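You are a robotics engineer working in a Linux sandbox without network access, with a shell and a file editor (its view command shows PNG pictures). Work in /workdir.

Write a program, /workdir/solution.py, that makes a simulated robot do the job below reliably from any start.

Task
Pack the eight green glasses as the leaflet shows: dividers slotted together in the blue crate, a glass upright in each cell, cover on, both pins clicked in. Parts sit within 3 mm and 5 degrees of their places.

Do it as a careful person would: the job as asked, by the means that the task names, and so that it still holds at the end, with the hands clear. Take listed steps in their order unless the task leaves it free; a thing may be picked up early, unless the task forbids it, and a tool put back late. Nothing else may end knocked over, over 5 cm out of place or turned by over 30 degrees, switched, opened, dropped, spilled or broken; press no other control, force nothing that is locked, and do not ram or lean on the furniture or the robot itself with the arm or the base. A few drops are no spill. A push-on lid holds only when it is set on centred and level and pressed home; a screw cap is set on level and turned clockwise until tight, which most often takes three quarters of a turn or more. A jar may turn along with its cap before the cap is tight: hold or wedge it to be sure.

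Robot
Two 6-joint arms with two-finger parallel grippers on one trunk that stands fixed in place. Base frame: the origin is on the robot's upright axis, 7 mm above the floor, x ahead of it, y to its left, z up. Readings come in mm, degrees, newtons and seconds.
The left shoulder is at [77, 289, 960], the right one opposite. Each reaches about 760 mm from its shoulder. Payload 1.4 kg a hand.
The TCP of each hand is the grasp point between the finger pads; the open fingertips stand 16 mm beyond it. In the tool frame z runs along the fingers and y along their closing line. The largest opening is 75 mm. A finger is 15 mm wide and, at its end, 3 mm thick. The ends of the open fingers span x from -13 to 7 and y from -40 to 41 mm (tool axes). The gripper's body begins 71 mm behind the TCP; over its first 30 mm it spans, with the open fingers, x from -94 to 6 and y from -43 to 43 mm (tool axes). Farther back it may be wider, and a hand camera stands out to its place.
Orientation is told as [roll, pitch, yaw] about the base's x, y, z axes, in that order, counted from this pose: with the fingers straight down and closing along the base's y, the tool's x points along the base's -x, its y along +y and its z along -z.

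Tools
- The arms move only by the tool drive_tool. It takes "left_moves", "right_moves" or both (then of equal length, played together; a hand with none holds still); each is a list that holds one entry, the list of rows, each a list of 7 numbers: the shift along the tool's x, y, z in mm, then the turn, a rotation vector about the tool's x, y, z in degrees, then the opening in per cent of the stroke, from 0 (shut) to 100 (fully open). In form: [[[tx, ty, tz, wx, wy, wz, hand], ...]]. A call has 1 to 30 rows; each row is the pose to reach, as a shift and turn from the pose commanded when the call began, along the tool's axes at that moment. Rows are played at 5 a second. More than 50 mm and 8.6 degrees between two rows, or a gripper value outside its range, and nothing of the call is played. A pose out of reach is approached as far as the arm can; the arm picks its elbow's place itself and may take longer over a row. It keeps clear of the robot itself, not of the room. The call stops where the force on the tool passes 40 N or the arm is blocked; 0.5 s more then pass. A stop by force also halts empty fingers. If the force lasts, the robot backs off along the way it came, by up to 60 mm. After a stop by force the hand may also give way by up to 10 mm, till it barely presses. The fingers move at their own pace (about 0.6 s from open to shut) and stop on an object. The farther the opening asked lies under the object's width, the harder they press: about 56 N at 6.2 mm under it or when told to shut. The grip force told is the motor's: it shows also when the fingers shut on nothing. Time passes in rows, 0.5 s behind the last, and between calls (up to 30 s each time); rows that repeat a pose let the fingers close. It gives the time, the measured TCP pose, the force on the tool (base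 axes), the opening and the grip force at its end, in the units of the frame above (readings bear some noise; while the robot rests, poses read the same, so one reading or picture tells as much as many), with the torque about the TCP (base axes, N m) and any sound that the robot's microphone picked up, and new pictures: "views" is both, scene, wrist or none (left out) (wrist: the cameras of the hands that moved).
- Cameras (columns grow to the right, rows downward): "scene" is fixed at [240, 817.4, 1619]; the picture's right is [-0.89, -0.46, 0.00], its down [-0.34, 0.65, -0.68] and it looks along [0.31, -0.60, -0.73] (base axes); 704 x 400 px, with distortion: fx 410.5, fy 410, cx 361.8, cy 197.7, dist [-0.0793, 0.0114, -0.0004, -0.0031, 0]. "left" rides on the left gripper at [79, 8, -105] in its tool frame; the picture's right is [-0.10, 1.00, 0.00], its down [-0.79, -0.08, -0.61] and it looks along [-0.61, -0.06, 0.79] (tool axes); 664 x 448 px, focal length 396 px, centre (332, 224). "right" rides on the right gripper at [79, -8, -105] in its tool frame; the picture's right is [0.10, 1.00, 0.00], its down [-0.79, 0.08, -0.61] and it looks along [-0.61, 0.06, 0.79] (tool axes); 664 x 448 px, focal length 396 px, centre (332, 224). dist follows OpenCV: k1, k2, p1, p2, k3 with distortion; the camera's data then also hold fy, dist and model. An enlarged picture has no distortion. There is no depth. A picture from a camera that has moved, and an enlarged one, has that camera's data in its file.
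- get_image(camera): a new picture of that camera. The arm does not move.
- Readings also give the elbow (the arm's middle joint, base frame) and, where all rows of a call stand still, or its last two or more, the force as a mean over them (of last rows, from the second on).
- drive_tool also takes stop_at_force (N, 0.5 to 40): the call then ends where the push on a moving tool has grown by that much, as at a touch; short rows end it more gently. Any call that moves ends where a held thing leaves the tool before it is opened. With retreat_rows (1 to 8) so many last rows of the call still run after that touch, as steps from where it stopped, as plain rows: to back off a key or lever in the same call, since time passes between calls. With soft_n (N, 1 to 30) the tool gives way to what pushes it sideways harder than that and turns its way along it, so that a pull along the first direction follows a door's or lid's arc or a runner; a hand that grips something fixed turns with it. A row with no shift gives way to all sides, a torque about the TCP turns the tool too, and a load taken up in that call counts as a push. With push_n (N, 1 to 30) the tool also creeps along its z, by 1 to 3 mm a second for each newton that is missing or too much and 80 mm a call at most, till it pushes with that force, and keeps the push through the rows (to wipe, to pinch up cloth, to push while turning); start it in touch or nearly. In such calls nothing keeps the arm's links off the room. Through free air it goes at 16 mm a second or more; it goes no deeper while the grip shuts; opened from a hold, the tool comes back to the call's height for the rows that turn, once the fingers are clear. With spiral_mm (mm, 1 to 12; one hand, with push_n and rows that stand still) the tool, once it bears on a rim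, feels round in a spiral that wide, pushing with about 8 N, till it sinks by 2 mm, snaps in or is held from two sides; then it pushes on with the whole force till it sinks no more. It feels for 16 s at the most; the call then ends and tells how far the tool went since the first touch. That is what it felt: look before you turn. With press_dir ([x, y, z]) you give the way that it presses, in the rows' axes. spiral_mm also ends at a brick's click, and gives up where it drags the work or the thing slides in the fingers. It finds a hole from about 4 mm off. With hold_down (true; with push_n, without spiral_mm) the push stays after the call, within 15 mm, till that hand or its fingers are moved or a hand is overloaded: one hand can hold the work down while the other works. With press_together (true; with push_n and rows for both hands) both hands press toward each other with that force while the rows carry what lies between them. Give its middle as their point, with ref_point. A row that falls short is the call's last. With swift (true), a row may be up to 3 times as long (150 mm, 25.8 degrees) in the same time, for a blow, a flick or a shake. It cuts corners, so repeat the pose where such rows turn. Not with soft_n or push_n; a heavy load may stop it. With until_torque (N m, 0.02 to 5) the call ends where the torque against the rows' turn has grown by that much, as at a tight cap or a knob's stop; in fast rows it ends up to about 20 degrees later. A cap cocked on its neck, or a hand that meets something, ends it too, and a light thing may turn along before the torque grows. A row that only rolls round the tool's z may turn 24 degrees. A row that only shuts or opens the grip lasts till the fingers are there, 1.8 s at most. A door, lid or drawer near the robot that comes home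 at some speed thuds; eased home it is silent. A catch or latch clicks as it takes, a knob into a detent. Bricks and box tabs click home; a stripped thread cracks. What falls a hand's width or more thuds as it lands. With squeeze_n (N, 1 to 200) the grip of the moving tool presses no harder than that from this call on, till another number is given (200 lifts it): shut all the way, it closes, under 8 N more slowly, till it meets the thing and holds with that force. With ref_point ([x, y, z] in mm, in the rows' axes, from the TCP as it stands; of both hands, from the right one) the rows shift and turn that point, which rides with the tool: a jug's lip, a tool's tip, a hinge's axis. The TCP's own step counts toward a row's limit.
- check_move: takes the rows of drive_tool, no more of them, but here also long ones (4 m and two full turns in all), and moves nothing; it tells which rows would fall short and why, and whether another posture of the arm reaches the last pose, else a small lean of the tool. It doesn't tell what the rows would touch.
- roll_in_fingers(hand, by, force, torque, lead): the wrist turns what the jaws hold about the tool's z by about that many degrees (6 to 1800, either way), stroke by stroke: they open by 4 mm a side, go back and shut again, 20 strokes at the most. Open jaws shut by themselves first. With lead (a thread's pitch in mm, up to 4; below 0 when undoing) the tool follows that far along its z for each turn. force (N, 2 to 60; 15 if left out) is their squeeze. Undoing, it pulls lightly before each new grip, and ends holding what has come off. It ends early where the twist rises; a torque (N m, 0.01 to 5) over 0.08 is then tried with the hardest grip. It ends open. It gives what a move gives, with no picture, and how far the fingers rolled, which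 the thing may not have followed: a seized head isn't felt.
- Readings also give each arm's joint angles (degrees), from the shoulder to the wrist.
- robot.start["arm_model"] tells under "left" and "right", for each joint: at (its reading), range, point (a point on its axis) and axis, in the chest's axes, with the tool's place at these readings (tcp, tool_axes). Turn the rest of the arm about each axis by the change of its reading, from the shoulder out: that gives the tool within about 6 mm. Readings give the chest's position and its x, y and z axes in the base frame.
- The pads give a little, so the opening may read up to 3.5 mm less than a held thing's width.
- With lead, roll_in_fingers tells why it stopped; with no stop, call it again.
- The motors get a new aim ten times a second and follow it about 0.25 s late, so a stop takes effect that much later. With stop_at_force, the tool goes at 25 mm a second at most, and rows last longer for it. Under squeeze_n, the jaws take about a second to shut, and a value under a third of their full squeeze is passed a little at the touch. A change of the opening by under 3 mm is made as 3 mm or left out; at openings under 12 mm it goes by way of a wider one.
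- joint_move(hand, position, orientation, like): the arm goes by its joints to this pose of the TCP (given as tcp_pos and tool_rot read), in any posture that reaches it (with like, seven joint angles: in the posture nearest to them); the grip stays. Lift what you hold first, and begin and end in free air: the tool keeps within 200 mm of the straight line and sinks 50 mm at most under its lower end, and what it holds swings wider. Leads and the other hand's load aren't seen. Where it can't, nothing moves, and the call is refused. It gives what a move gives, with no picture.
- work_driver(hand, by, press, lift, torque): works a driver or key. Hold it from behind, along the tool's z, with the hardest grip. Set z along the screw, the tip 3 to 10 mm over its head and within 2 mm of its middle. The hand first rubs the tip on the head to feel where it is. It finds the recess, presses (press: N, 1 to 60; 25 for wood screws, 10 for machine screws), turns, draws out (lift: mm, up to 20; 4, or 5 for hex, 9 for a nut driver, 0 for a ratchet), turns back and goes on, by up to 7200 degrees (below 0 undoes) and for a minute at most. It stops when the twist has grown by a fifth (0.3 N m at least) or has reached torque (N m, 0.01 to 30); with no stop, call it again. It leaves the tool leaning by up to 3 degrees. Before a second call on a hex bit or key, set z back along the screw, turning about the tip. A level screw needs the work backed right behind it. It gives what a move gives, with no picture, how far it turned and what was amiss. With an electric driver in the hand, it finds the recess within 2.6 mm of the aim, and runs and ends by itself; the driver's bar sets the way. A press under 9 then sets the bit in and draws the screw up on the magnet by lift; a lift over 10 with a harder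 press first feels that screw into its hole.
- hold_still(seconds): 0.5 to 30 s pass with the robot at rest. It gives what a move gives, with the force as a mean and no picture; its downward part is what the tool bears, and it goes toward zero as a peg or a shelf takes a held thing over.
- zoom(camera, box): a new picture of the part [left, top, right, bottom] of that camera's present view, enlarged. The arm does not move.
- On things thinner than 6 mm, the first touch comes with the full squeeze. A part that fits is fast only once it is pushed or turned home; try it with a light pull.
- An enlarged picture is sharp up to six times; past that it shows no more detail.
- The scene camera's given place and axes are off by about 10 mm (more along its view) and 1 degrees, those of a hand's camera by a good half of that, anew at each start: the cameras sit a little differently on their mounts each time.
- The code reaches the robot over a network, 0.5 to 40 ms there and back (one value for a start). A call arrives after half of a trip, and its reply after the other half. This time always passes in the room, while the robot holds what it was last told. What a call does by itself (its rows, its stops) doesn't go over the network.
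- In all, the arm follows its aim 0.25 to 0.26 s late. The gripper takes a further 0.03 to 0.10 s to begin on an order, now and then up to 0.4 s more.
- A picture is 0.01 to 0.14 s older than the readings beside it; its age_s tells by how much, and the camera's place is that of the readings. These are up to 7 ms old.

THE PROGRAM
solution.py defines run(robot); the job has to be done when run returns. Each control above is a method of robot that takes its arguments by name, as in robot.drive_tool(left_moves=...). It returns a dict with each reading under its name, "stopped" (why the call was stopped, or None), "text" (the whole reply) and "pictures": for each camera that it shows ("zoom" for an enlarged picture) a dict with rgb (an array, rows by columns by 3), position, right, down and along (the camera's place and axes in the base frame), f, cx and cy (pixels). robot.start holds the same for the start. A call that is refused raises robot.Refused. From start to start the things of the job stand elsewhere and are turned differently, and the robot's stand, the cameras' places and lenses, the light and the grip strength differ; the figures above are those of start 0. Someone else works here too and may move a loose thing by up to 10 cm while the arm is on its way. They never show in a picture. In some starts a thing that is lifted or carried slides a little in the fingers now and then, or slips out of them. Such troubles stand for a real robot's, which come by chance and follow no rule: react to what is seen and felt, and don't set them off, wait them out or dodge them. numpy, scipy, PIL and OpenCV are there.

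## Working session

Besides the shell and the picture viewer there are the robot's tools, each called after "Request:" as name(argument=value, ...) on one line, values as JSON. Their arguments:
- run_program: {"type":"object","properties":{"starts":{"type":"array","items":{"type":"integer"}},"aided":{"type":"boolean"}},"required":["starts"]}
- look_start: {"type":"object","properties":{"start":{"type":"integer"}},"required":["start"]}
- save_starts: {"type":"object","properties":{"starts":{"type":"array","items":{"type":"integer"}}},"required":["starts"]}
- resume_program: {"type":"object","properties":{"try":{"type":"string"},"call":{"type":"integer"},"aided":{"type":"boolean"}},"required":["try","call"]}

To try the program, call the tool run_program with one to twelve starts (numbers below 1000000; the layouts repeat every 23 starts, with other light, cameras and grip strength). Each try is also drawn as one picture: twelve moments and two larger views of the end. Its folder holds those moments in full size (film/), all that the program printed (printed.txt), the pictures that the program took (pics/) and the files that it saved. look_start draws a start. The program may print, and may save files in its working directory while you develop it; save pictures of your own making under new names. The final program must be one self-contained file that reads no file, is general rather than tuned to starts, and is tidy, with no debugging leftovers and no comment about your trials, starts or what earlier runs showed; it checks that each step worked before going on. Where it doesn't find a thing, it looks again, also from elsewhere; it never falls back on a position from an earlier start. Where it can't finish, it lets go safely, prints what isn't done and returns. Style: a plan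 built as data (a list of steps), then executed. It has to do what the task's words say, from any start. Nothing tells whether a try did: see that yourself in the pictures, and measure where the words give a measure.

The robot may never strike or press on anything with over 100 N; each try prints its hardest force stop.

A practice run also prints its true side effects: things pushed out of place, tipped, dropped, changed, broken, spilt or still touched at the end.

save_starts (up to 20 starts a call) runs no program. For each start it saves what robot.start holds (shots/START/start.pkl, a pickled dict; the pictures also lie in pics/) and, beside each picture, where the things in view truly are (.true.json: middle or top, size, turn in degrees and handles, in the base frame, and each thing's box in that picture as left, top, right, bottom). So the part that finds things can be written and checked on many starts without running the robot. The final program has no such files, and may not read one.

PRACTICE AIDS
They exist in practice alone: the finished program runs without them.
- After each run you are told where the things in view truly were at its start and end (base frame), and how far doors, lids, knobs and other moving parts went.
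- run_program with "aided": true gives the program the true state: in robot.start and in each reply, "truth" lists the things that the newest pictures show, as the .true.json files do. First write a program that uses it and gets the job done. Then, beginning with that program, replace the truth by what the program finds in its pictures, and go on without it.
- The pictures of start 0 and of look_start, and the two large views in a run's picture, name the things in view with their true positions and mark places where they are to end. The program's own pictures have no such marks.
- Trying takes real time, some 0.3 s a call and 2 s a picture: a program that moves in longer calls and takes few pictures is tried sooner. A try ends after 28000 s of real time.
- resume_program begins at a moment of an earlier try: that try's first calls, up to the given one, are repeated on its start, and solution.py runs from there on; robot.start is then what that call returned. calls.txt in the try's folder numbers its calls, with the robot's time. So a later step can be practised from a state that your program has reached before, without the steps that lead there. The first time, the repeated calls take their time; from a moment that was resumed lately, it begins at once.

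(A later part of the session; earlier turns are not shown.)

```bash
cd /workdir && cat src/i_hands.py src/j_run.py
```

```text
# ---------------------------------------------------------------- handling

# Where a thing is offered to its seat, one after the other: along the fingers' plane, across it, and turned.
OFFERS = [(0, 0, 0)] * 2 + [sign * np.array(offset) for offset in
                            [(2.5, 0, 0), (0, 2, 0), (2, 2, 0), (2, -2, 0), (5, 0, 0), (0, 0, 0.8), (0, 4.5, 0), (8, 0, 0)]
                            for sign in (0, -1, 1)]
PUSHES = (4, 8, 12, 15, 18, 21, 24, 27, 30, 33, 35)  # N on a pin
SLIDES = [shift(x, 0, z) @ spin(y=pitch) for x, z, pitch in
          [(4, 0, 0), (-4, 0, 0), (8, 0, 0), (-8, 0, 0), (0, 4, 0), (0, 8, 0), (0, -4, 0), (0, 0, 5), (0, 0, -5),
           (0, 0, 10), (0, 0, -10), (0, 4, 5), (0, 4, -5)]]


def raised(tool, height):
    return shift(z=height) @ tool


def backed_off(tool, distance):
    """The pose from which open fingers go straight down over what they are to grip."""
    return pose(distance * unit(UP - tool[2, 1] * tool[:3, 1])) @ tool


def clicked(arm):
    return 'snap' in arm.heard or 'click' in arm.heard


class Packer(Scout):
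    """Takes things, carries them and puts them into their seats."""

    def __init__(self, robot):
        super().__init__(robot)
        self.chooser = Chooser(self.bench, list(self.arms.values()))

    def see_held(self, arm, picture):
        """Measures how the thing sits in the fingers."""
        kind = arm.held.kind
        if not arm.holding:
            raise Trouble(f'the {kind.name} has slipped out of the hand')
        shape = self.bench.crate_shape() if kind is CRATE else kind.shape
        found = refit(picture, placed(shape, arm.grasp), arm.tool, 2.5, (1.5, 0.6, 1.5, 1.8, 2, 1.8), SLIDES, 0.2)
        if found.share > kind.shares[0] and found.count > 11:
            arm.hold = inverse(arm.tool) @ found.frame @ arm.grasp
            if found.share > kind.shares[1]:
                arm.grasp = arm.hold

    def opening(self, tool, thing, width):
        """An opening that leaves the fingers as much room outside as inside."""
        gap = gaps(self.bench.blocks([thing]), balls_at(tool[None], gripper_balls(width + SPARE)))[0]
        return width + np.clip(SPARE / 2 + gap, 5, 14)

    def take(self, arm, thing, move):
        """Brings the open fingers down over a thing and grips it."""
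        def see_grip(look):
            if not self.see_thing(look, thing, 2.5, 0.3):
                raise Trouble(f'the {kind.name} is not between the fingers')
            return thing.frame @ hold

        kind = thing.kind
        hold, width = kind.holds[move.twin, move.grip], kind.widths[move.grip]
        opening, arm.opening = self.opening(thing.frame @ hold, thing, width), STROKE
        thing.shun(hold)  # until it has worked
        picture = self.bench.peek(arm, backed_off(thing.frame @ hold, 55), thing.hull, kind.aside)
        if not self.see_thing(picture, thing, *((6, 0.55) if thing.looks < 2 else (3, 0.3))):
            raise Trouble(f'the {kind.name} is not where it was')
        arm.opening = opening
        self.bench.travel(arm, backed_off(thing.frame @ hold, 45))
        arm.settle(backed_off(thing.frame @ hold, 30), (opening - width) / 6)
        arm.slide(thing.frame @ hold, 9)
        if np.linalg.norm(difference(arm.tool, thing.frame @ hold)[:3]) > 9:
            raise Trouble(f'the hand does not get down to the {kind.name}')
        arm.home_in(see_grip, 1.2)
        self.close_on(arm, thing, move)
        thing.qualms, thing.looks = 0.0, 0

    def close_on(self, arm, thing, move):
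        """Grips the thing that is between the open fingers."""
        kind, before = thing.kind, arm.tool
        grip, width = kind.grips[move.grip], kind.widths[move.grip]
        for squeeze in (6, 200) if kind.round else (200,):
            arm.grip(0, squeeze_n=squeeze)
            if not max(0.45 * width, width - 4.8) < arm.width < 1.04 * width + 0.9:
                raise Trouble(f'the fingers missed the {kind.name}')
        slip = difference(inverse(grip), inverse(before) @ thing.frame @ kind.twins[move.twin])
        arm.grasp = arm.hold = inverse(grip) @ nudge(slip * [1, 0, 1, 0, 1, 0])
        arm.held, thing.frame, thing.seat = thing, before @ arm.hold, None
        for part in self.bench.packed if kind is CRATE else ():
            part.seat = kind.twins[move.twin] @ part.seat
        self.bench.vacate(thing)

    def lift(self, arm):
        arm.slide(raised(arm.tool, arm.held.kind.lift), 16)
        self.see_held(arm, arm.picture())

    def regrip(self, arm, move):
        """Stands the held divider beside its rack and grips it anew: edge-on, a slide in the fingers hardly shows."""
        def see_grip(look):  # it may lean on a finger, so the hand follows it only along its length
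            seen = refit(look, thing.kind.shape, thing.frame, 5, (4, 1, 0.3, 5, 0.1, 1), SLIDES[:4])
            thing.frame = thing.frame @ shift(difference(thing.frame, seen.frame)[0])
            return thing.frame @ grip

        thing = arm.held
        grip = thing.kind.grips[move.grip]
        frames = np.array([levelled(thing.frame) @ shift(y=y) for y in (-14, 14)])
        frame = frames[gaps(self.bench.blocks([thing]), balls_at(frames @ grip, gripper_balls(12))).argmax()]
        arm.slide(raised(arm.tool, 35))
        self.bench.travel(arm, raised(frame @ grip, thing.kind.lift + 20))
        arm.settle(raised(frame @ grip, 45), 1.5)
        arm.slide(raised(frame @ grip, 5), 6)
        arm.held, rack, thing.frame = None, thing.frame, frame
        arm.grip(9)
        arm.slide(frame @ grip)
        arm.home_in(see_grip, 2.5)
        self.close_on(arm, thing, move._replace(twin=0))
        self.lift(arm)
        thing.frame = rack

    def let_go(self, arm):
        thing = arm.held
        thing.frame, arm.held = arm.tool @ arm.hold, None
        self.bench.set_crate(self.bench.crate.frame)
        arm.press(0)
        arm.grip(self.opening(arm.tool, thing, arm.width + 1.5))
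        arm.slide(backed_off(arm.tool, 50), 16)

    def set_down(self, arm, frame):
        kind = arm.held.kind
        self.bench.travel(arm, raised(frame @ inverse(arm.hold), kind.lift))
        self.see_held(arm, arm.picture())
        arm.settle(raised(frame @ inverse(arm.hold), 20), 1.2, 16)
        arm.slide(raised(frame @ inverse(arm.hold), -6), 5)
        arm.press(2)
        self.let_go(arm)

    def over(self, arm, seat, height, offer=(0, 0, 0)):
        """The tool's pose when what it holds is so high over that seat."""
        frame = self.bench.crate.frame @ shift(z=height) @ seat
        return frame @ shift(*offer[:2]) @ spin(z=offer[2]) @ inverse(arm.hold)

    def height(self, arm, seat):
        """How high the held thing is over its seat."""
        return (inverse(self.bench.crate.frame @ seat) @ arm.tool @ arm.hold)[2, 3]

    def approach(self, arm, seat):
        """Takes the held thing high over its seat, making sure of the crate on the way."""
        kind, crate = arm.held.kind, self.bench.crate
        for _ in range(2):
            picture = self.bench.peek(arm, self.over(arm, seat, kind.lift), apply(crate.frame, CRATE_POINTS))
            self.see_held(arm, picture)
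            if self.see_crate(arm, picture, *((0.8, 0.25) if kind is COVER else (7, 0.55))):
                break
            self.locate_crate(self.use(HANDS[arm.hand == 'left']) if kind is COVER else arm)
            self.use(arm.hand)
        self.bench.travel(arm, self.over(arm, seat, kind.lift))
        arm.settle(self.over(arm, seat, kind.lift - 10), 2.5)

    def align(self, arm, seat, height, offer, within):
        """Sees the held thing and the crate in one picture, and brings the thing to that height over its seat."""
        def see_both(picture):
            self.see_held(arm, picture)
            if arm.held.kind is not COVER and not self.see_crate(arm, picture, 2, 0.4) and height > 1:
                raise Trouble('the crate is not where it was')
            return self.over(arm, seat, height, offer)

        arm.home_in(see_both, within)

    def lower(self, arm, seat, height, offer):
        """Lowers the held thing gently to that height over its seat; tells whether it got there."""
        for _ in range(2):  # a stretched arm trails far behind at first
            arm.slide(self.over(arm, seat, height, offer), 7)
            if self.height(arm, seat) < height + 8:
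                return True
        return False

    def rock(self, arm, seat, offer):
        """Rocks a divider that has turned in the fingers and jams between the crate's walls; tells whether it sank."""
        hold = arm.hold
        heights = -arm.misses(self.over(arm, seat, 0, offer))[:, 2]
        if heights.max() > 35 or np.ptp(heights) > 5:  # it rests on the rim
            return False
        for pitch in (-3, 3, -6, 0):
            arm.hold = hold @ spin(y=pitch * np.sign(inverse(hold)[0, 3]))
            arm.slide(self.over(arm, seat, 0, offer), 7)
            if self.height(arm, seat) < 10:
                return True
        return False

    def offer(self, arm, seat, offer):
        """Lowers the held thing gently into the mouth of its seat; tells whether it went in."""
        kind = arm.held.kind
        for height in (kind.entry + 6, kind.entry - 14, 10)[:3 if kind.entry > 20 else 1]:
            if not (self.lower(arm, seat, height, offer) or kind in (LONG, SHORT) and self.rock(arm, seat, offer)):
                return False
            if height > kind.entry:
                self.align(arm, seat, kind.entry + 4, offer, 1.5 if kind is GLASS else 0.8)
        if kind is GLASS:  # nothing guides it to the middle of its cell
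            self.align(arm, seat, 0.7, (0.9, 0, 0), 0.6)
        elif kind is PIN:  # pressed this far, it stands firmly enough for the last push
            arm.slide(self.over(arm, seat, 0, offer), 7)
            for force in PUSHES[:3]:
                arm.press(force, self.over(arm, seat, 0, offer))
        else:
            arm.slide(self.over(arm, seat, -3, offer), 7)
            arm.press(4)
        return self.height(arm, seat) < {GLASS: 7, COVER: 3, PIN: 6}.get(kind, 14) or clicked(arm)

    def insert(self, arm, seat, move):
        """Offers the held thing to its seat till it goes in, and leaves it there."""
        thing, arm.heard, in_place = arm.held, '', False
        for count, offer in enumerate(OFFERS):
            try:
                if count > 1 and not any(offer) and thing.kind in (LONG, SHORT) and not self.bench.strays(thing.kind):
                    self.regrip(arm, move)
                if not (any(offer) and in_place):
                    self.approach(arm, seat)
                if self.offer(arm, seat, offer):
                    break
                in_place = True
            except Trouble:
                in_place = False
                if not arm.holding:
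                    raise
            arm.slide(raised(arm.tool, max(thing.kind.entry + 8 - self.height(arm, seat), 8)))
        else:
            raise Trouble(f'the {thing.kind.name} does not go into its seat')
        self.leave_in(arm, seat)

    def leave_in(self, arm, seat):
        """Lets go of a thing in its seat and checks how it sits."""
        thing = arm.held
        self.let_go(arm)
        thing.seat, thing.clicked = seat, clicked(arm)
        self.bench.set_crate(self.bench.crate.frame)
        self.confirm(arm, thing)

    def ease_cover_down(self):
        """Wiggles a cover that is pinned at one end and has sprung onto the crate's rim at the other."""
        self.search(COVER)
        cover, seat = self.chooser.next_of(COVER)
        move, _ = self.chooser.route(cover, cover.frame)
        arm = self.use(HANDS[move.arm])
        self.take(arm, cover, move)
        seat = facing(seat, inverse(self.bench.crate.frame) @ cover.frame)
        with contextlib.suppress(Trouble):
            for x, y, _ in [*ring([(0, 5)]), (0, 0, 0)]:
                arm.slide(self.over(arm, seat, -2, (x, y, 0)), 4)
        self.leave_in(arm, seat)

    def click_in(self, pin):
        """Presses with the shut fingertips on the head of a pin that stands in its hole, till it clicks."""
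        def see_head(look):
            if not self.see_crate(arm, look, 2, 0.3):
                raise Trouble('the crate is not where it was')
            return raised(pose(askew) @ pin.frame @ touch, 13)

        bench = self.bench
        which, touch = self.chooser.push(pin)
        arm = self.use(HANDS[which])
        arm.opening = STROKE
        picture = bench.peek(arm, raised(pin.frame @ touch, 45), np.r_[pin.hull, apply(bench.crate.frame, CRATE_POINTS)])
        if not self.see_crate(arm, picture, 7):
            picture = self.locate_crate(arm)
        askew = (self.confirm(arm, pin, picture) - pin.frame)[:3] @ [0, 0, PIN_LENGTH, 1] * [1, 1, 0]
        askew -= np.clip(askew, -1.5, 1.5)
        arm.opening, arm.heard = 0, ''
        bench.travel(arm, raised(pose(askew) @ pin.frame @ touch, 30))
        arm.slide(raised(pose(askew) @ pin.frame @ touch, 16))
        arm.home_in(see_head, 0.8)
        arm.slide(pose(askew) @ pin.frame @ touch, 5)
        with contextlib.suppress(Trouble):  # as the pin snaps home, the hand may be stopped
            for force in PUSHES:
                arm.press(force, pin.frame @ touch)
                if clicked(arm) or force > 8 and np.hypot(*arm.misses(pin.frame @ touch)[0, :2]) > 8:
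                    break
            arm.press(4)
        pin.clicked = clicked(arm)
        arm.slide(raised(arm.tool, 40))

    def carry(self, kind):
        """Brings one thing of this kind into a seat, if need be by way of stopovers at which it is gripped anew."""
        bench = self.bench
        thing, seat = self.chooser.next_of(kind)
        for _ in range(4):
            goal = bench.crate.frame @ seat
            if thing.seat is None and not self.inspect(self.use(self.chooser.likely_hand(thing, goal)), thing):
                break
            move, frame = self.chooser.route(thing, goal)
            arm = self.use(HANDS[move.arm])
            if kind is COVER:  # it will veil the crate, so that is measured beforehand
                tool = raised(goal @ kind.holds[move.goal_twin, move.grip], kind.lift)
                if not self.see_crate(arm, bench.peek(arm, tool, apply(bench.crate.frame, CRATE_POINTS)), 7):
                    self.locate_crate(arm)
                    break
            self.take(arm, thing, move)
            self.lift(arm)
            if frame is goal:
                self.insert(arm, seat @ kind.twins[move.goal_twin], move)
                break
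            self.set_down(arm, frame @ kind.twins[move.goal_twin])

    def move_crate(self):
        """Moves the crate, while it is still light, to where it is easier to pack; tells whether that was needed."""
        bench = self.bench
        better = not any(thing.kind is GLASS for thing in bench.packed) and self.chooser.crate_move()
        if better:
            move, frame = better
            arm = self.use(HANDS[move.arm])
            before = bench.crate.frame
            self.locate_crate(arm)
            if np.linalg.norm(difference(before, bench.crate.frame)) < 8:
                self.take(arm, bench.crate, move)
                self.lift(arm)
                self.set_down(arm, frame @ CRATE.twins[move.goal_twin])
                self.locate_crate(arm)
        return bool(better)

    def fill(self, kind):
        """One more step toward having a thing in each seat of its kind; tells whether all are seen to be there."""
        bench = self.bench
        proud = [pin for pin in bench.packed if pin.kind is PIN and not pin.clicked]
        if kind is PIN and bench.vacant(COVER):
            self.ease_cover_down()
        elif proud:
            self.click_in(proud[0])
            self.confirm(self.busy, *bench.of(COVER))
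        elif bench.vacant(kind):
            self.search(kind)
            if not self.move_crate():
                self.carry(kind)
        else:
            picture = self.locate_crate(self.busy)
            for thing in bench.of(kind) if kind.round else ():
                self.confirm(self.busy, thing, picture)
            return not bench.vacant(kind)
        return False

    def recover(self):
        """Frees the working hand after a mishap: what it still holds goes back to where it was taken from."""
        arm = self.busy
        if arm is None:
            return
        if not arm.holding:
            if arm.held:
                self.bench.lose(arm.held, arm.tool @ arm.hold)
                self.robot.hold_still(seconds=4)
            arm.held = None
            arm.grip(min(max(arm.width + 6, 12), STROKE))
        if arm.tool[2, 3] < self.bench.table + 150:
            arm.slide(raised(arm.tool, 45))
        if arm.held:
            self.set_down(arm, arm.held.frame)

    def clear_hands(self):
        if self.busy and self.busy.held:
            self.recover()
        for arm in self.arms.values():
            self.rest(arm)
        return True


# ---------------------------------------------------------------- the plan
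# Each step is repeated until it tells that it is done.

PLAN = [
    ('calibrate the arms', Packer.get_ready),
    ('find the parts', Packer.survey),
    ('slot the long divider into the crate', Packer.fill, LONG),
    ('slot the short dividers onto it', Packer.fill, SHORT),
    ('stand a glass in each cell', Packer.fill, GLASS),
    ('put the cover on', Packer.fill, COVER),
    ('click both pins in', Packer.fill, PIN),
    ('take the hands away', Packer.clear_hands),
]


def perform(packer, action, *arguments):
    """Tells whether the step got done."""
    mishaps = 0
    for _ in range(36):
        try:
            if mishaps:
                packer.recover()
            if action(packer, *arguments):
                return True
            mishaps = 0
        except Exception as trouble:  # whatever it is, the hand is freed and the step is tried again
            print(trouble)
            mishaps += 1
            if mishaps == 6:
                break
    return False


def run(robot):
    packer = Packer(robot)
    for number, (_, *step) in enumerate(PLAN):
        if not perform(packer, *step):
            perform(packer, Packer.clear_hands)
            print('Not done:', '; '.join(name for name, *_ in PLAN[number:]))
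            return
```

```bash
cd /workdir && cat src/e_find.py src/g_choose.py
```

```text
# ---------------------------------------------------------------- finding things

class Grid:
    """Level cells over the reach of the arms."""

    def __init__(self, cell):
        self.cell, self.corner = cell, np.array([100.0, -900.0])
        self.xy = np.stack(np.meshgrid(np.arange(100, 920, cell), np.arange(-900, 900, cell), indexing='ij'), -1)

    def level(self, height):
        return np.concatenate([self.xy, np.full(self.xy.shape[:2] + (1,), height)], -1).astype(np.float32)

    def at(self, values, points):
        cells = (np.asarray(points)[..., :2] - self.corner) / self.cell
        return sample(values.astype(np.float32), cells[..., ::-1])

    def flatten(self, picture, image, height):
        """The image as it would lie on a level plane, and where that plane is seen."""
        local = inverse(picture.eye)
        lens = np.array([[picture.focal, 0, picture.centre[0]], [0, picture.focal, picture.centre[1]], [0, 0, 1]])
        warp = lens @ np.c_[local[:3, 1] * self.cell, local[:3, 0] * self.cell, apply(local, [*self.corner, height])]
        flat, seen = (cv2.warpPerspective(np.float32(source), warp, self.xy.shape[1::-1],
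                                          flags=cv2.WARP_INVERSE_MAP | cv2.INTER_LINEAR)
                      for source in (image, picture.clear))
        seen *= apply(local, self.level(height))[..., 2] > 0
        return flat * seen, seen


COARSE, FINE = Grid(4.0), Grid(2.0)


def best_fit(fits, enough):
    """The best of these fits, or the first that is good enough."""
    best = None
    for found in fits:
        if best is None or found.share > best.share:
            best = found
        if best.share > enough:
            break
    return best


def find_crate(picture, table, shape, slack):
    """The best fit of the crate; `slack` is how many degrees the camera may be off."""
    blue, seen = COARSE.flatten(picture, mask(picture, 'blue'), table + 30)
    votes = blue - 0.4 * seen
    spots = np.stack(np.meshgrid(*[np.arange(-50, 51) * COARSE.cell] * 2, indexing='ij'), -1)
    guesses = []
    for yaw in range(0, 180, 6):
        beyond = (abs(spots @ turn((0, 0, yaw))[:2, :2]) - [CRATE_LENGTH, CRATE_WIDTH]).max(-1)
        score = cv2.filter2D(votes, -1, np.float32(2 * (beyond < 0)) - (beyond < 16), borderType=cv2.BORDER_CONSTANT)
        best = np.unravel_index(score.argmax(), score.shape)
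        guesses.append((score[best], shift(*COARSE.xy[best], table) @ spin(z=yaw)))
    score, guess = max(guesses, key=lambda pair: pair[0])
    if score < 400:
        return None
    toward = unit(picture.eye[:3, 3] - guess[:3, 3])
    freedom = (40, 40, 40, slack, slack, 10)
    starts = (pose(nearer * toward) @ guess @ shift(along) @ spin(z=yaw)
              for yaw, nearer, along in itertools.product((0, -5, 5), (0, -22, 22), (0, -18, 18)))
    found = best_fit((fit([picture], shape, guess, freedom, (20, 14, 10, 7, 5, 3.5, 2.5, 2.5), start)
                      for start in starts), 0.86)
    return found if found.share > 0.72 and found.count > 90 else None


def footprint(picture, image, heights):
    """The cells over which the image is set at all these heights, as far as they are seen."""
    layers = [FINE.flatten(picture, image, height) for height in heights]
    return (np.all([(flat > 0.5) | (seen < 0.9) for flat, seen in layers], 0)
            & (np.sum([flat > 0.5 for flat, _ in layers], 0) > len(heights) / 2)).astype(np.uint8)


def patches(cells, least):
    """Middle, heading, length and width of each patch of at least this many cells."""
    count, labels, sizes, _ = cv2.connectedComponentsWithStats(cells)
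    for label in range(1, count):
        if sizes[label, cv2.CC_STAT_AREA] >= least:
            middle, (a, b), angle = cv2.minAreaRect(np.float32(FINE.xy[labels == label]))
            yield middle, angle if a > b else angle + 90, max(a, b), min(a, b)


def find_dividers(kind, picture, table):
    yellow = cv2.dilate(mask(picture, 'yellow'), np.ones((3, 3)))
    cells = cv2.dilate(footprint(picture, yellow, table + BOARD + np.array([12, 24, 36])), np.ones((5, 5)))
    length = 2 * kind.hull[:, 0].max()
    for middle, yaw, seen, _ in patches(cells, 120):
        if 0.55 * length < seen < length + 45:
            guess = shift(*middle, table + BOARD) @ spin(z=yaw)
            yield best_fit((fit([picture], kind.shape, guess @ shift(side * (seen - 8 - length) / 2),
                                (10, 8, 3, 1.5, 0.7, 4)) for side in (0, -1, 1)), 0.85)


def find_covers(kind, picture, table, rolls=(0,), pitches=(0,)):
    cells = footprint(picture, mask(picture, 'blue'), table + BOARD + np.array([47, 53, 59]))
    turns = [spin(z=yaw) for yaw in (0, -5, 5)] + [spin(y=pitch) @ spin(x=roll) for pitch in pitches for roll in rolls][1:]
    for middle, yaw, length, width in patches(cells, 60):
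        if 45 < length < 100 and width < 36:
            handle = shift(*middle, table + BOARD + 53) @ spin(z=yaw)
            found = best_fit((fit([picture], placed(kind.shape, shift(z=-53)), handle @ off, (8, 8, 6, 4, 3, 6),
                                  (16, 11, 7, 4, 2.5)) for off in turns), 0.8)
            yield found._replace(frame=found.frame @ shift(z=-53))


def find_glasses(kind, picture, table):
    outlines, _ = cv2.findContours(cv2.morphologyEx(mask(picture, 'green'), cv2.MORPH_CLOSE, np.ones((9, 9))),
                                   cv2.RETR_EXTERNAL, cv2.CHAIN_APPROX_SIMPLE)
    green = cv2.drawContours(np.zeros_like(picture.clear), outlines, -1, 1, -1)
    tint = picture.colours(np.stack(np.meshgrid(*map(np.arange, green.shape[::-1])), -1))[..., 3]
    ridge = cv2.GaussianBlur(np.clip(cv2.morphologyEx(cv2.GaussianBlur(tint, (0, 0), 0.8), cv2.MORPH_TOPHAT,
                                                      np.ones((7, 7))) / 14 - 0.3, 0, 1), (0, 0), 1.5)
    depth = cv2.GaussianBlur(cv2.distanceTransform(footprint(picture, green, table + np.array([20, 40, 60])),
                                                   cv2.DIST_L2, 5), (0, 0), 1.5) * FINE.cell
    leans = [shift(z=33 + lift) for lift in (BOARD, 0)]
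    leans += [shift(z=38) @ spin(z=way) @ spin(y=lean) for lean in (11, 22) for way in range(0, 360, 30)]
    leans = np.array(leans) @ shift(z=-33)
    rims, bodies = (np.array([apply(lean, points) for lean in leans]) for points in (GLASS_RIM.points, ring([(10, 15)])))
    for cell in np.argwhere((depth > 10) & (depth >= ndimage.maximum_filter(depth, 19))):
        feet = lattice(*box(20, 20, 0, 0), 2) + [*FINE.xy[tuple(cell)], table]
        score = sum(weight * sample(image, picture.project(points + feet[:, None, None])).mean(2)
                    for weight, image, points in ((1, ridge, rims), (0.2, green, bodies)))
        picks = [score[:, :2].max(0).argmax(), *2 + np.argsort(-score[:, 2:].max(0))]
        fits = ((k > 1, fit([picture], kind.shape, pose(feet[score[:, k].argmax()]) @ leans[k],
                            (7, 7, 3, 8, 8, 1) if k > 1 else (5, 5, 4, 1, 1, 1), (6, 4, 2.5, 2.5))) for k in picks)
        yield best_fit((found._replace(share=found.share - 0.03 * leaning) for leaning, found in fits), 0.8)


PIN_CORE = ring([(2, 2), (9, 2), (40, 9)])


def find_pins(kind, picture, table):
    red = cv2.morphologyEx(mask(picture, 'red'), cv2.MORPH_OPEN, np.ones((3, 3))) * picture.clear
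    count, _, sizes, centres = cv2.connectedComponentsWithStats(red)
    for area, ray in zip(sizes[1:, cv2.CC_STAT_AREA], picture.rays(centres[1:])):
        def place(height):
            return picture.eye[:3, 3] + ray * (table + height - picture.eye[2, 3]) / ray[2]

        scale = picture.focal / np.linalg.norm(place(20) - picture.eye[:3, 3])
        if ray[2] < -0.3 and 200 < area / scale ** 2 < 1500:
            lying = [pose(place(15)) @ spin(z=way) @ spin(y=87) for way in range(0, 360, 12)]
            lying.sort(key=lambda guess: -sample(red, picture.project(apply(guess @ shift(z=-27), PIN_CORE))).mean())
            guesses = [(guess, (4, 5, 5, 10, 2, 1), [spin(y=slant) for slant in (-18, 18, 31)]) for guess in lying[:2]]
            guesses.append((pose(place(31)), (5, 5, 5, 2, 2, 1), []))
            found = best_fit((refit(picture, placed(kind.shape, shift(z=-27)), guess, 5, *rest, 0.16)
                              for guess, *rest in guesses), 0.95)
            yield found._replace(frame=found.frame @ shift(z=-27))


def find_holders(kind, picture, table):
    """The holder shows by its two holes, each of them dark or with a pin standing in it."""
    bright, seen = FINE.flatten(picture, cv2.log(cv2.GaussianBlur(as_float(picture).max(-1), (0, 0), 1) + 10),
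                                table + BOARD + HOLDER_SIZE[2])
    dark = cv2.morphologyEx(bright, cv2.MORPH_BLACKHAT, np.ones((8, 8))) * (seen > 0.99) > 0.3
    holes = [middle for middle, _, length, width in patches(np.uint8(dark), 6) if length < 12 and width > 3.5]
    holes += [pin.frame[:2, 3] for pin in find_pins(PIN, picture, table) if tilt(pin.frame) < 20]
    for a, b in itertools.combinations(np.array(holes), 2):
        if abs(np.linalg.norm(b - a) - 2 * HOLDER_HOLE) < 5:
            guess = shift(*(a + b) / 2, table + BOARD) @ spin(z=math.degrees(math.atan2(*(b - a)[::-1])))
            yield fit([picture], kind.shape, guess, (3, 3, 2, 1, 1, 3), (5, 3, 2.5))


FINDERS = {LONG: find_dividers, SHORT: find_dividers, COVER: find_covers, GLASS: find_glasses, PIN: find_pins,
           HOLDER: find_holders}


def stances(kind):
    """Ways in which a fallen thing may rest, by slant and heading, and how unusual each slant is."""
    if kind.round:
        slants = [(spin(y=lean), lean not in (0, 87, 180)) for lean in (0, 25, 45, 60, 75, 87, 100, 120, 150, 180)]
    else:
        slants = [(spin(y=pitch) @ spin(x=roll), bool(pitch) + bool(roll % 90))
                  for pitch in (0, 10, 22, 40) for roll in range(0, 360 if pitch else 181, 15)]
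    ways = np.array([spin(z=way) for way in range(0, 360, 10 if kind.round else 4)])
    return np.array([ways @ slant for slant, _ in slants]), np.array([[odd] for _, odd in slants])


def match_outline(kind, picture, table, outline):
    """The frames of the thing's middle at which it best fills this outline."""
    turns, odd = stances(kind)
    points = kind.hull if kind.round else corners(*kind.bulk[0])
    points = (points - kind.middle) @ turns[..., :3, :3].swapaxes(2, 3)
    ways, eye = circle(0, 1, 1, ANY, 16).points[:, :2].T, picture.eye[:3, 3]
    extent = (outline @ ways).max(0)
    costs, places = [], []
    for level in (0, BOARD, 22, 36, 49, 63, 77):
        pixels = np.tile(ways @ extent / 8, turns.shape[:2] + (1,))
        for _ in range(2):
            rays = picture.rays(pixels)
            place = eye + rays * (table + level - points[..., 2:].min(2) - eye[2]) / np.minimum(rays[..., 2:], -0.2)
            lack = extent - (picture.project(points + place[:, :, None]) @ ways).max(2)
            pixels += lack @ ways.T / 8
        costs.append(np.mean(np.where(lack > 0, lack, -0.5 * lack), -1) * (1 + 0.15 * odd) + 0.3 * odd)
        places.append(place)
    levels, costs = np.argmin(costs, 0), np.min(costs, 0)
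    picks = [(slant, costs[slant].argmin() - back) for slant in np.argsort(costs.min(1))[:8]
             for back in (0, turns.shape[1] // 2)]
    return [pose(places[levels[pick]][pick]) @ turns[pick] for pick in picks]


def find_fallen(kind, picture, table):
    """Finds a thing also where it has fallen over or rests on something."""
    slants = [(0, 14, -14, 28, -28, 42, -42), (0, 8, -8, 16, -16)] if kind is COVER else []
    for level in (0, -BOARD, 20, 40, 66) if kind in (GLASS, COVER) else (0,):
        yield from FINDERS[kind](kind, picture, table + level, *slants)
    patch = cv2.morphologyEx(mask(picture, kind.colour) * picture.clear, cv2.MORPH_OPEN, np.ones((3, 3)))
    outlines, _ = cv2.findContours(cv2.morphologyEx(patch, cv2.MORPH_CLOSE, np.ones((19, 19))),
                                   cv2.RETR_EXTERNAL, cv2.CHAIN_APPROX_SIMPLE)
    for outline in sorted(outlines, key=cv2.contourArea)[-4:]:
        if cv2.contourArea(outline) > 400 and kind is not COVER:
            found = best_fit((refit(picture, kind.centred(guess), guess, 5, (5, 5, 5, 5, 5, 5))
                              for guess in match_outline(kind, picture, table, outline[:, 0])), 0.97)
            yield found._replace(frame=found.frame @ pose(-kind.middle), share=found.share - 0.08)


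def find(kind, pictures, table, known=(), finder=None):
    """The things of this kind that the pictures show besides the known ones, the surest first."""
    scored = []
    for picture in pictures:
        for found in (finder or FINDERS[kind])(kind, picture, table):
            seen = picture.sees(apply(found.frame, kind.hull)).mean()
            if found.share > 0.55 and found.count > 24 and seen > 0.45:
                scored.append((found.share + 0.5 * seen, found.frame))
    things = [thing for thing in known if FINDERS.get(thing.kind) is FINDERS[kind]]
    for _, frame in sorted(scored, key=lambda pair: -pair[0]):
        thing = Thing(kind, frame)
        if not any(other.contains(thing.middle) for other in things):
            things.append(thing)
    return [thing for thing in things if thing not in known]

# ---------------------------------------------------------------- choosing hands and grips
# Each way to hold a thing somewhere has a cost, in an array by arm, twin and grip.

NEVER, STOPOVER, CRATE_MOVE = 100.0, 5.0, 8.0
Move = namedtuple('Move', 'cost arm twin grip goal_twin')
WAYS = [spin(z=way) for way in range(0, 360, 30)]
RESTS = {  # how a thing can be set down for a while, each with its cost; a glass set down at a slant rights itself
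    GLASS: [(0, np.eye(4))] + [(2, shift(z=5.6) @ way @ spin(y=15)) for way in WAYS]
    + [(9, shift(z=23.2) @ way @ spin(y=88) @ shift(z=-33)) for way in WAYS[::2]],
    PIN: [(0, shift(z=10.1) @ way @ spin(y=87) @ shift(z=-29)) for way in WAYS],
}


def crowding(gap):
    return np.where(gap > 0.3, 6 * np.exp(-np.maximum(gap, 0) / 2.5), NEVER)


class Chooser:
    def __init__(self, bench, arms):
        self.bench, self.arms = bench, arms

    def strains(self, kind, frame, wary=0):
        """The costs of reach, of lean and of coming near what stays where it is; `wary` is that of bare reach."""
        tools = frame @ kind.holds
        costs = np.full((len(self.arms),) + tools.shape[:2], NEVER)
        rolls = (tilt(frame) > 45) & (abs(kind.grips[:, 2, 1]) < 0.5)
        askew = np.where(rolls, 0.12 if kind is PIN else 0.3, 0.45) if kind.round else 0.8
        upright = np.argwhere((tools[..., 2, 2] < -0.35) & (abs(tools[..., 2, 1]) < askew))
        tools = tools[tuple(upright.T)]
        height = min(apply(frame, kind.hull)[:, 2].min(), self.bench.table + BOARD)
        ground = block(shift(*frame[:2, 3], height), *box(300, 300, -30, 0))
        for cost, arm in zip(costs, self.arms):
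            joints, room = arm.reach(np.array([tools, shift(z=kind.lift) @ tools]))
            room = np.minimum(room, 160 - joints[..., 2]).min(0)
            good = room > 1
            if good.any():
                cost[tuple(upright[good].T)] = (
                    5 / (room[good] + 2) + wary * (room[good] < 3) + 4 * (1 + tools[good, 2, 2]) + 8 * tools[good, 2, 1] ** 2
                    + 0.3 * (joints[0, good, 5] / 120) ** 2 + 0.5 * (joints[0, good, 4] / 45) ** 2
                    + crowding(gaps([*self.bench.fixed, ground], balls_at(tools[good], HAND_BODY)) - 2))
        return costs + kind.qualms

    @staticmethod
    def crowded(kind, frame, blocks, asked=True):
        """The costs of the open hand coming near these blocks, by twin and grip."""
        costs = np.zeros(kind.holds.shape[:2])
        asked = np.nonzero(np.broadcast_to(asked, costs.shape))
        if len(asked[0]):
            hands = balls_at(frame @ kind.holds[asked], gripper_balls(kind.widths[asked[1]] + SPARE))
            costs[asked] = crowding(gaps(blocks, hands))
        return costs

    def costs(self, kind, frame, blocks):
        costs = self.strains(kind, frame)
        return costs + self.crowded(kind, frame, blocks, costs.min(0) < NEVER)

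    def taking(self, thing, gone=()):
        """The costs of taking a thing from where it rests, when these others have gone."""
        return self.costs(thing.kind, thing.frame, self.bench.blocks([thing, *gone])) + thing.qualms

    def leaving(self, thing, goal):
        return self.costs(thing.kind, goal, self.bench.blocks([thing]))

    def move(self, taking, leaving):
        both = taking.min(1) + leaving.min(1)
        arm, grip = np.unravel_index(both.argmin(), both.shape)
        return Move(both.min(), arm, taking[arm, :, grip].argmin(), grip, leaving[arm, :, grip].argmin())

    def push(self, pin):
        """The arm that best presses on a pin's head, and its tool's pose there in the pin's frame."""
        costs = self.costs(PIN_HEAD, pin.frame, self.bench.blocks([pin]))
        arm, twin, grip = np.unravel_index(costs.argmin(), costs.shape)
        if costs.min() >= NEVER:
            raise Trouble('no hand can press on the pin')
        return arm, PIN_HEAD.holds[twin, grip]

    @staticmethod
    def pairing(things, takings, leavings):
        """Which thing best goes to which seat: rows of cost, thing and seat."""
        kind, leavings, costs = things[0].kind, np.min(leavings, 2), []
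        for thing, taking in zip(things, np.min(takings, 2)):
            possible = (tilt(thing.frame) < 45) | (kind.grips[:, 2, 2] > -0.66)  # after a stopover
            indirect = taking.min() + leavings[..., possible].min((1, 2)) + (STOPOVER if kind.round else NEVER)
            costs.append(np.minimum((taking + leavings).min((1, 2)), indirect))
        rows, seats = linear_sum_assignment(np.power(costs, 1.5))
        return [(costs[row][seat], row, seat) for row, seat in zip(rows, seats)]

    def next_of(self, kind):
        """The thing of this kind to be packed next, and its seat."""
        bench = self.bench
        strays = sorted(bench.strays(kind), key=lambda thing: -thing.middle[2])
        seats = [seat for seat in bench.vacant(kind)
                 if not any(other.contains(apply(bench.crate.frame @ seat, kind.middle)) for other in strays[1:])]
        leavings = [self.strains(kind, bench.crate.frame @ seat) for seat in seats]
        if not (strays or bench.loose(kind)):
            raise Trouble(f'no {kind.name} is to be seen')
        for things in (strays[:1] or bench.loose(kind), bench.of(kind)):  # if need be, a packed one moves over
            takings = [self.strains(kind, thing.frame) for thing in things]
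            cost, which, where = min((cost + self.taking(things[which]).min(), which, where)
                                     for cost, which, where in sorted(self.pairing(things, takings, leavings))[:4])
            if cost < NEVER or kind is not SHORT:
                break
        return things[which], seats[where]

    def likely_hand(self, thing, goal):
        return HANDS[self.move(3 * self.strains(thing.kind, thing.frame), self.strains(thing.kind, goal)).arm]

    def stopovers(self, thing):
        """Frames at which a glass or pin can be set down, on the bare table or on a board."""
        bench = self.bench
        spots = np.reshape([*bench.spots, *COARSE.level(bench.table)[bench.bare > 30]], (-1, 3))
        room = np.r_[np.full(len(bench.spots), 45), bench.bare[bench.bare > 30]]
        if len(spots):
            room = np.minimum(room, gaps(bench.blocks([thing]) + bench.scenery, as_balls(spots + UP * 10)[:, None]) - 10)
        while (room > 30).any():
            spot, narrow = spots[room.argmax()], 60 / (room.max() - 15)
            yield from ((narrow + qualm, pose(spot) @ rest) for qualm, rest in RESTS[thing.kind])
            room[np.linalg.norm(spots - spot, axis=1) < 40] = 0

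    def route(self, thing, goal):
        """The next move of a thing, and the frame it leads to: the goal or a stopover."""
        taking, leaving = self.taking(thing), self.leaving(thing, goal)
        direct = self.move(taking, leaving)
        routes = [(direct.cost, direct, goal)]
        if thing.kind.round and direct.cost > taking.min() + leaving.min() + STOPOVER:
            def via(costs):
                turning = (costs.min((1, 2)) + leaving.min((1, 2))).min() + 3 * STOPOVER  # with one more stopover
                return self.move(taking, costs).cost + min(self.move(costs, leaving).cost, turning) + 1

            frames = sorted(self.stopovers(thing), key=lambda pair: pair[0] + via(self.strains(thing.kind, pair[1])))
            for narrow, frame in frames[:80]:
                costs = self.leaving(thing, frame)
                routes.append((narrow + via(costs), self.move(taking, costs), frame))
        cost, move, frame = min(routes, key=lambda route: route[0])
        if cost >= NEVER:
            raise Trouble(f'no hand can take the {thing.kind.name} to its place')
        return move, frame

    def crate_places(self):
        """Frames near the crate at which it has room on the bare table, in mixed order, each with its margin."""
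        bench = self.bench
        spots = COARSE.level(bench.table)[::4, ::4][bench.bare[::4, ::4] > CRATE_WIDTH + 5]
        spots = spots[np.linalg.norm(spots - bench.crate.frame[:3, 3], axis=1) < 260]
        foot, blocks = lattice(*box(CRATE_BODY, CRATE_WIDTH, 0, 0), 20), bench.blocks([bench.crate]) + bench.scenery
        for k in np.random.default_rng(0).permutation(60 * len(spots)):
            frame = pose(spots[k // 60]) @ spin(z=6 * k % 360)
            margin = COARSE.at(bench.bare, apply(frame, foot)).min() - 7
            if margin > 0:
                margin = min(margin, gaps(blocks, as_balls(apply(frame, CRATE.hull))[None])[0] - 14)
            if margin > 0:
                yield frame, margin

    def crate_move(self):
        """A move that brings the crate to where the rest of the packing is much easier, or None."""
        bench, crate = self.bench, self.bench.crate
        work, inside, gone = [], blocks_of(CRATE, np.eye(4)), [crate]
        for kind, seats in SEATS.items():
            gone += bench.of(kind)
            takings = [self.taking(thing, gone) for thing in bench.loose(kind)]
            if takings:
                work.append((kind, takings, [(seat, self.crowded(kind, seat, inside)) for seat in bench.vacant(kind)]))
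            inside += [part for seat in seats for part in blocks_of(kind, seat)]

        def effort(frame, limit):
            """The next divider has to go in here; for the rest the crate can be moved again, till it holds glasses."""
            dividers, rest, total = [], 0.0, 0.0
            for kind, takings, seats in sorted(work, key=lambda part: part[0] is GLASS):
                leavings = [self.strains(kind, frame @ seat, 9) + crowded for seat, crowded in seats]
                pairs = self.pairing(bench.loose(kind), takings, leavings)
                costs = sorted(cost - takings[thing].min() for cost, thing, _ in pairs)
                dividers, rest = (dividers + costs, rest) if kind in (LONG, SHORT) else (dividers, rest + sum(costs))
                total = dividers[0] + np.minimum(dividers[1:], 50).sum() + min(rest, 48) if dividers else rest
                if total > limit:
                    break
            return total

        least, best = effort(crate.frame, np.inf) - CRATE_MOVE, None
        if least < 24:
            return None
        taking = self.taking(crate)
        for frame, margin in itertools.islice(self.crate_places(), 700):
            if (taking + self.strains(CRATE, frame)).min() < NEVER:
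                cost = np.linalg.norm(frame[:3, 3] - crate.frame[:3, 3]) / 60 + 12 / (margin + 3)
                cost += effort(frame, least - cost)
                costs = cost + taking + (self.leaving(crate, frame) if cost < least else 0)
                if costs.min() < least:
                    arm, twin, grip = np.unravel_index(costs.argmin(), costs.shape)
                    least, best = costs.min(), (Move(costs.min(), arm, twin, grip, twin), frame)
        return best
```

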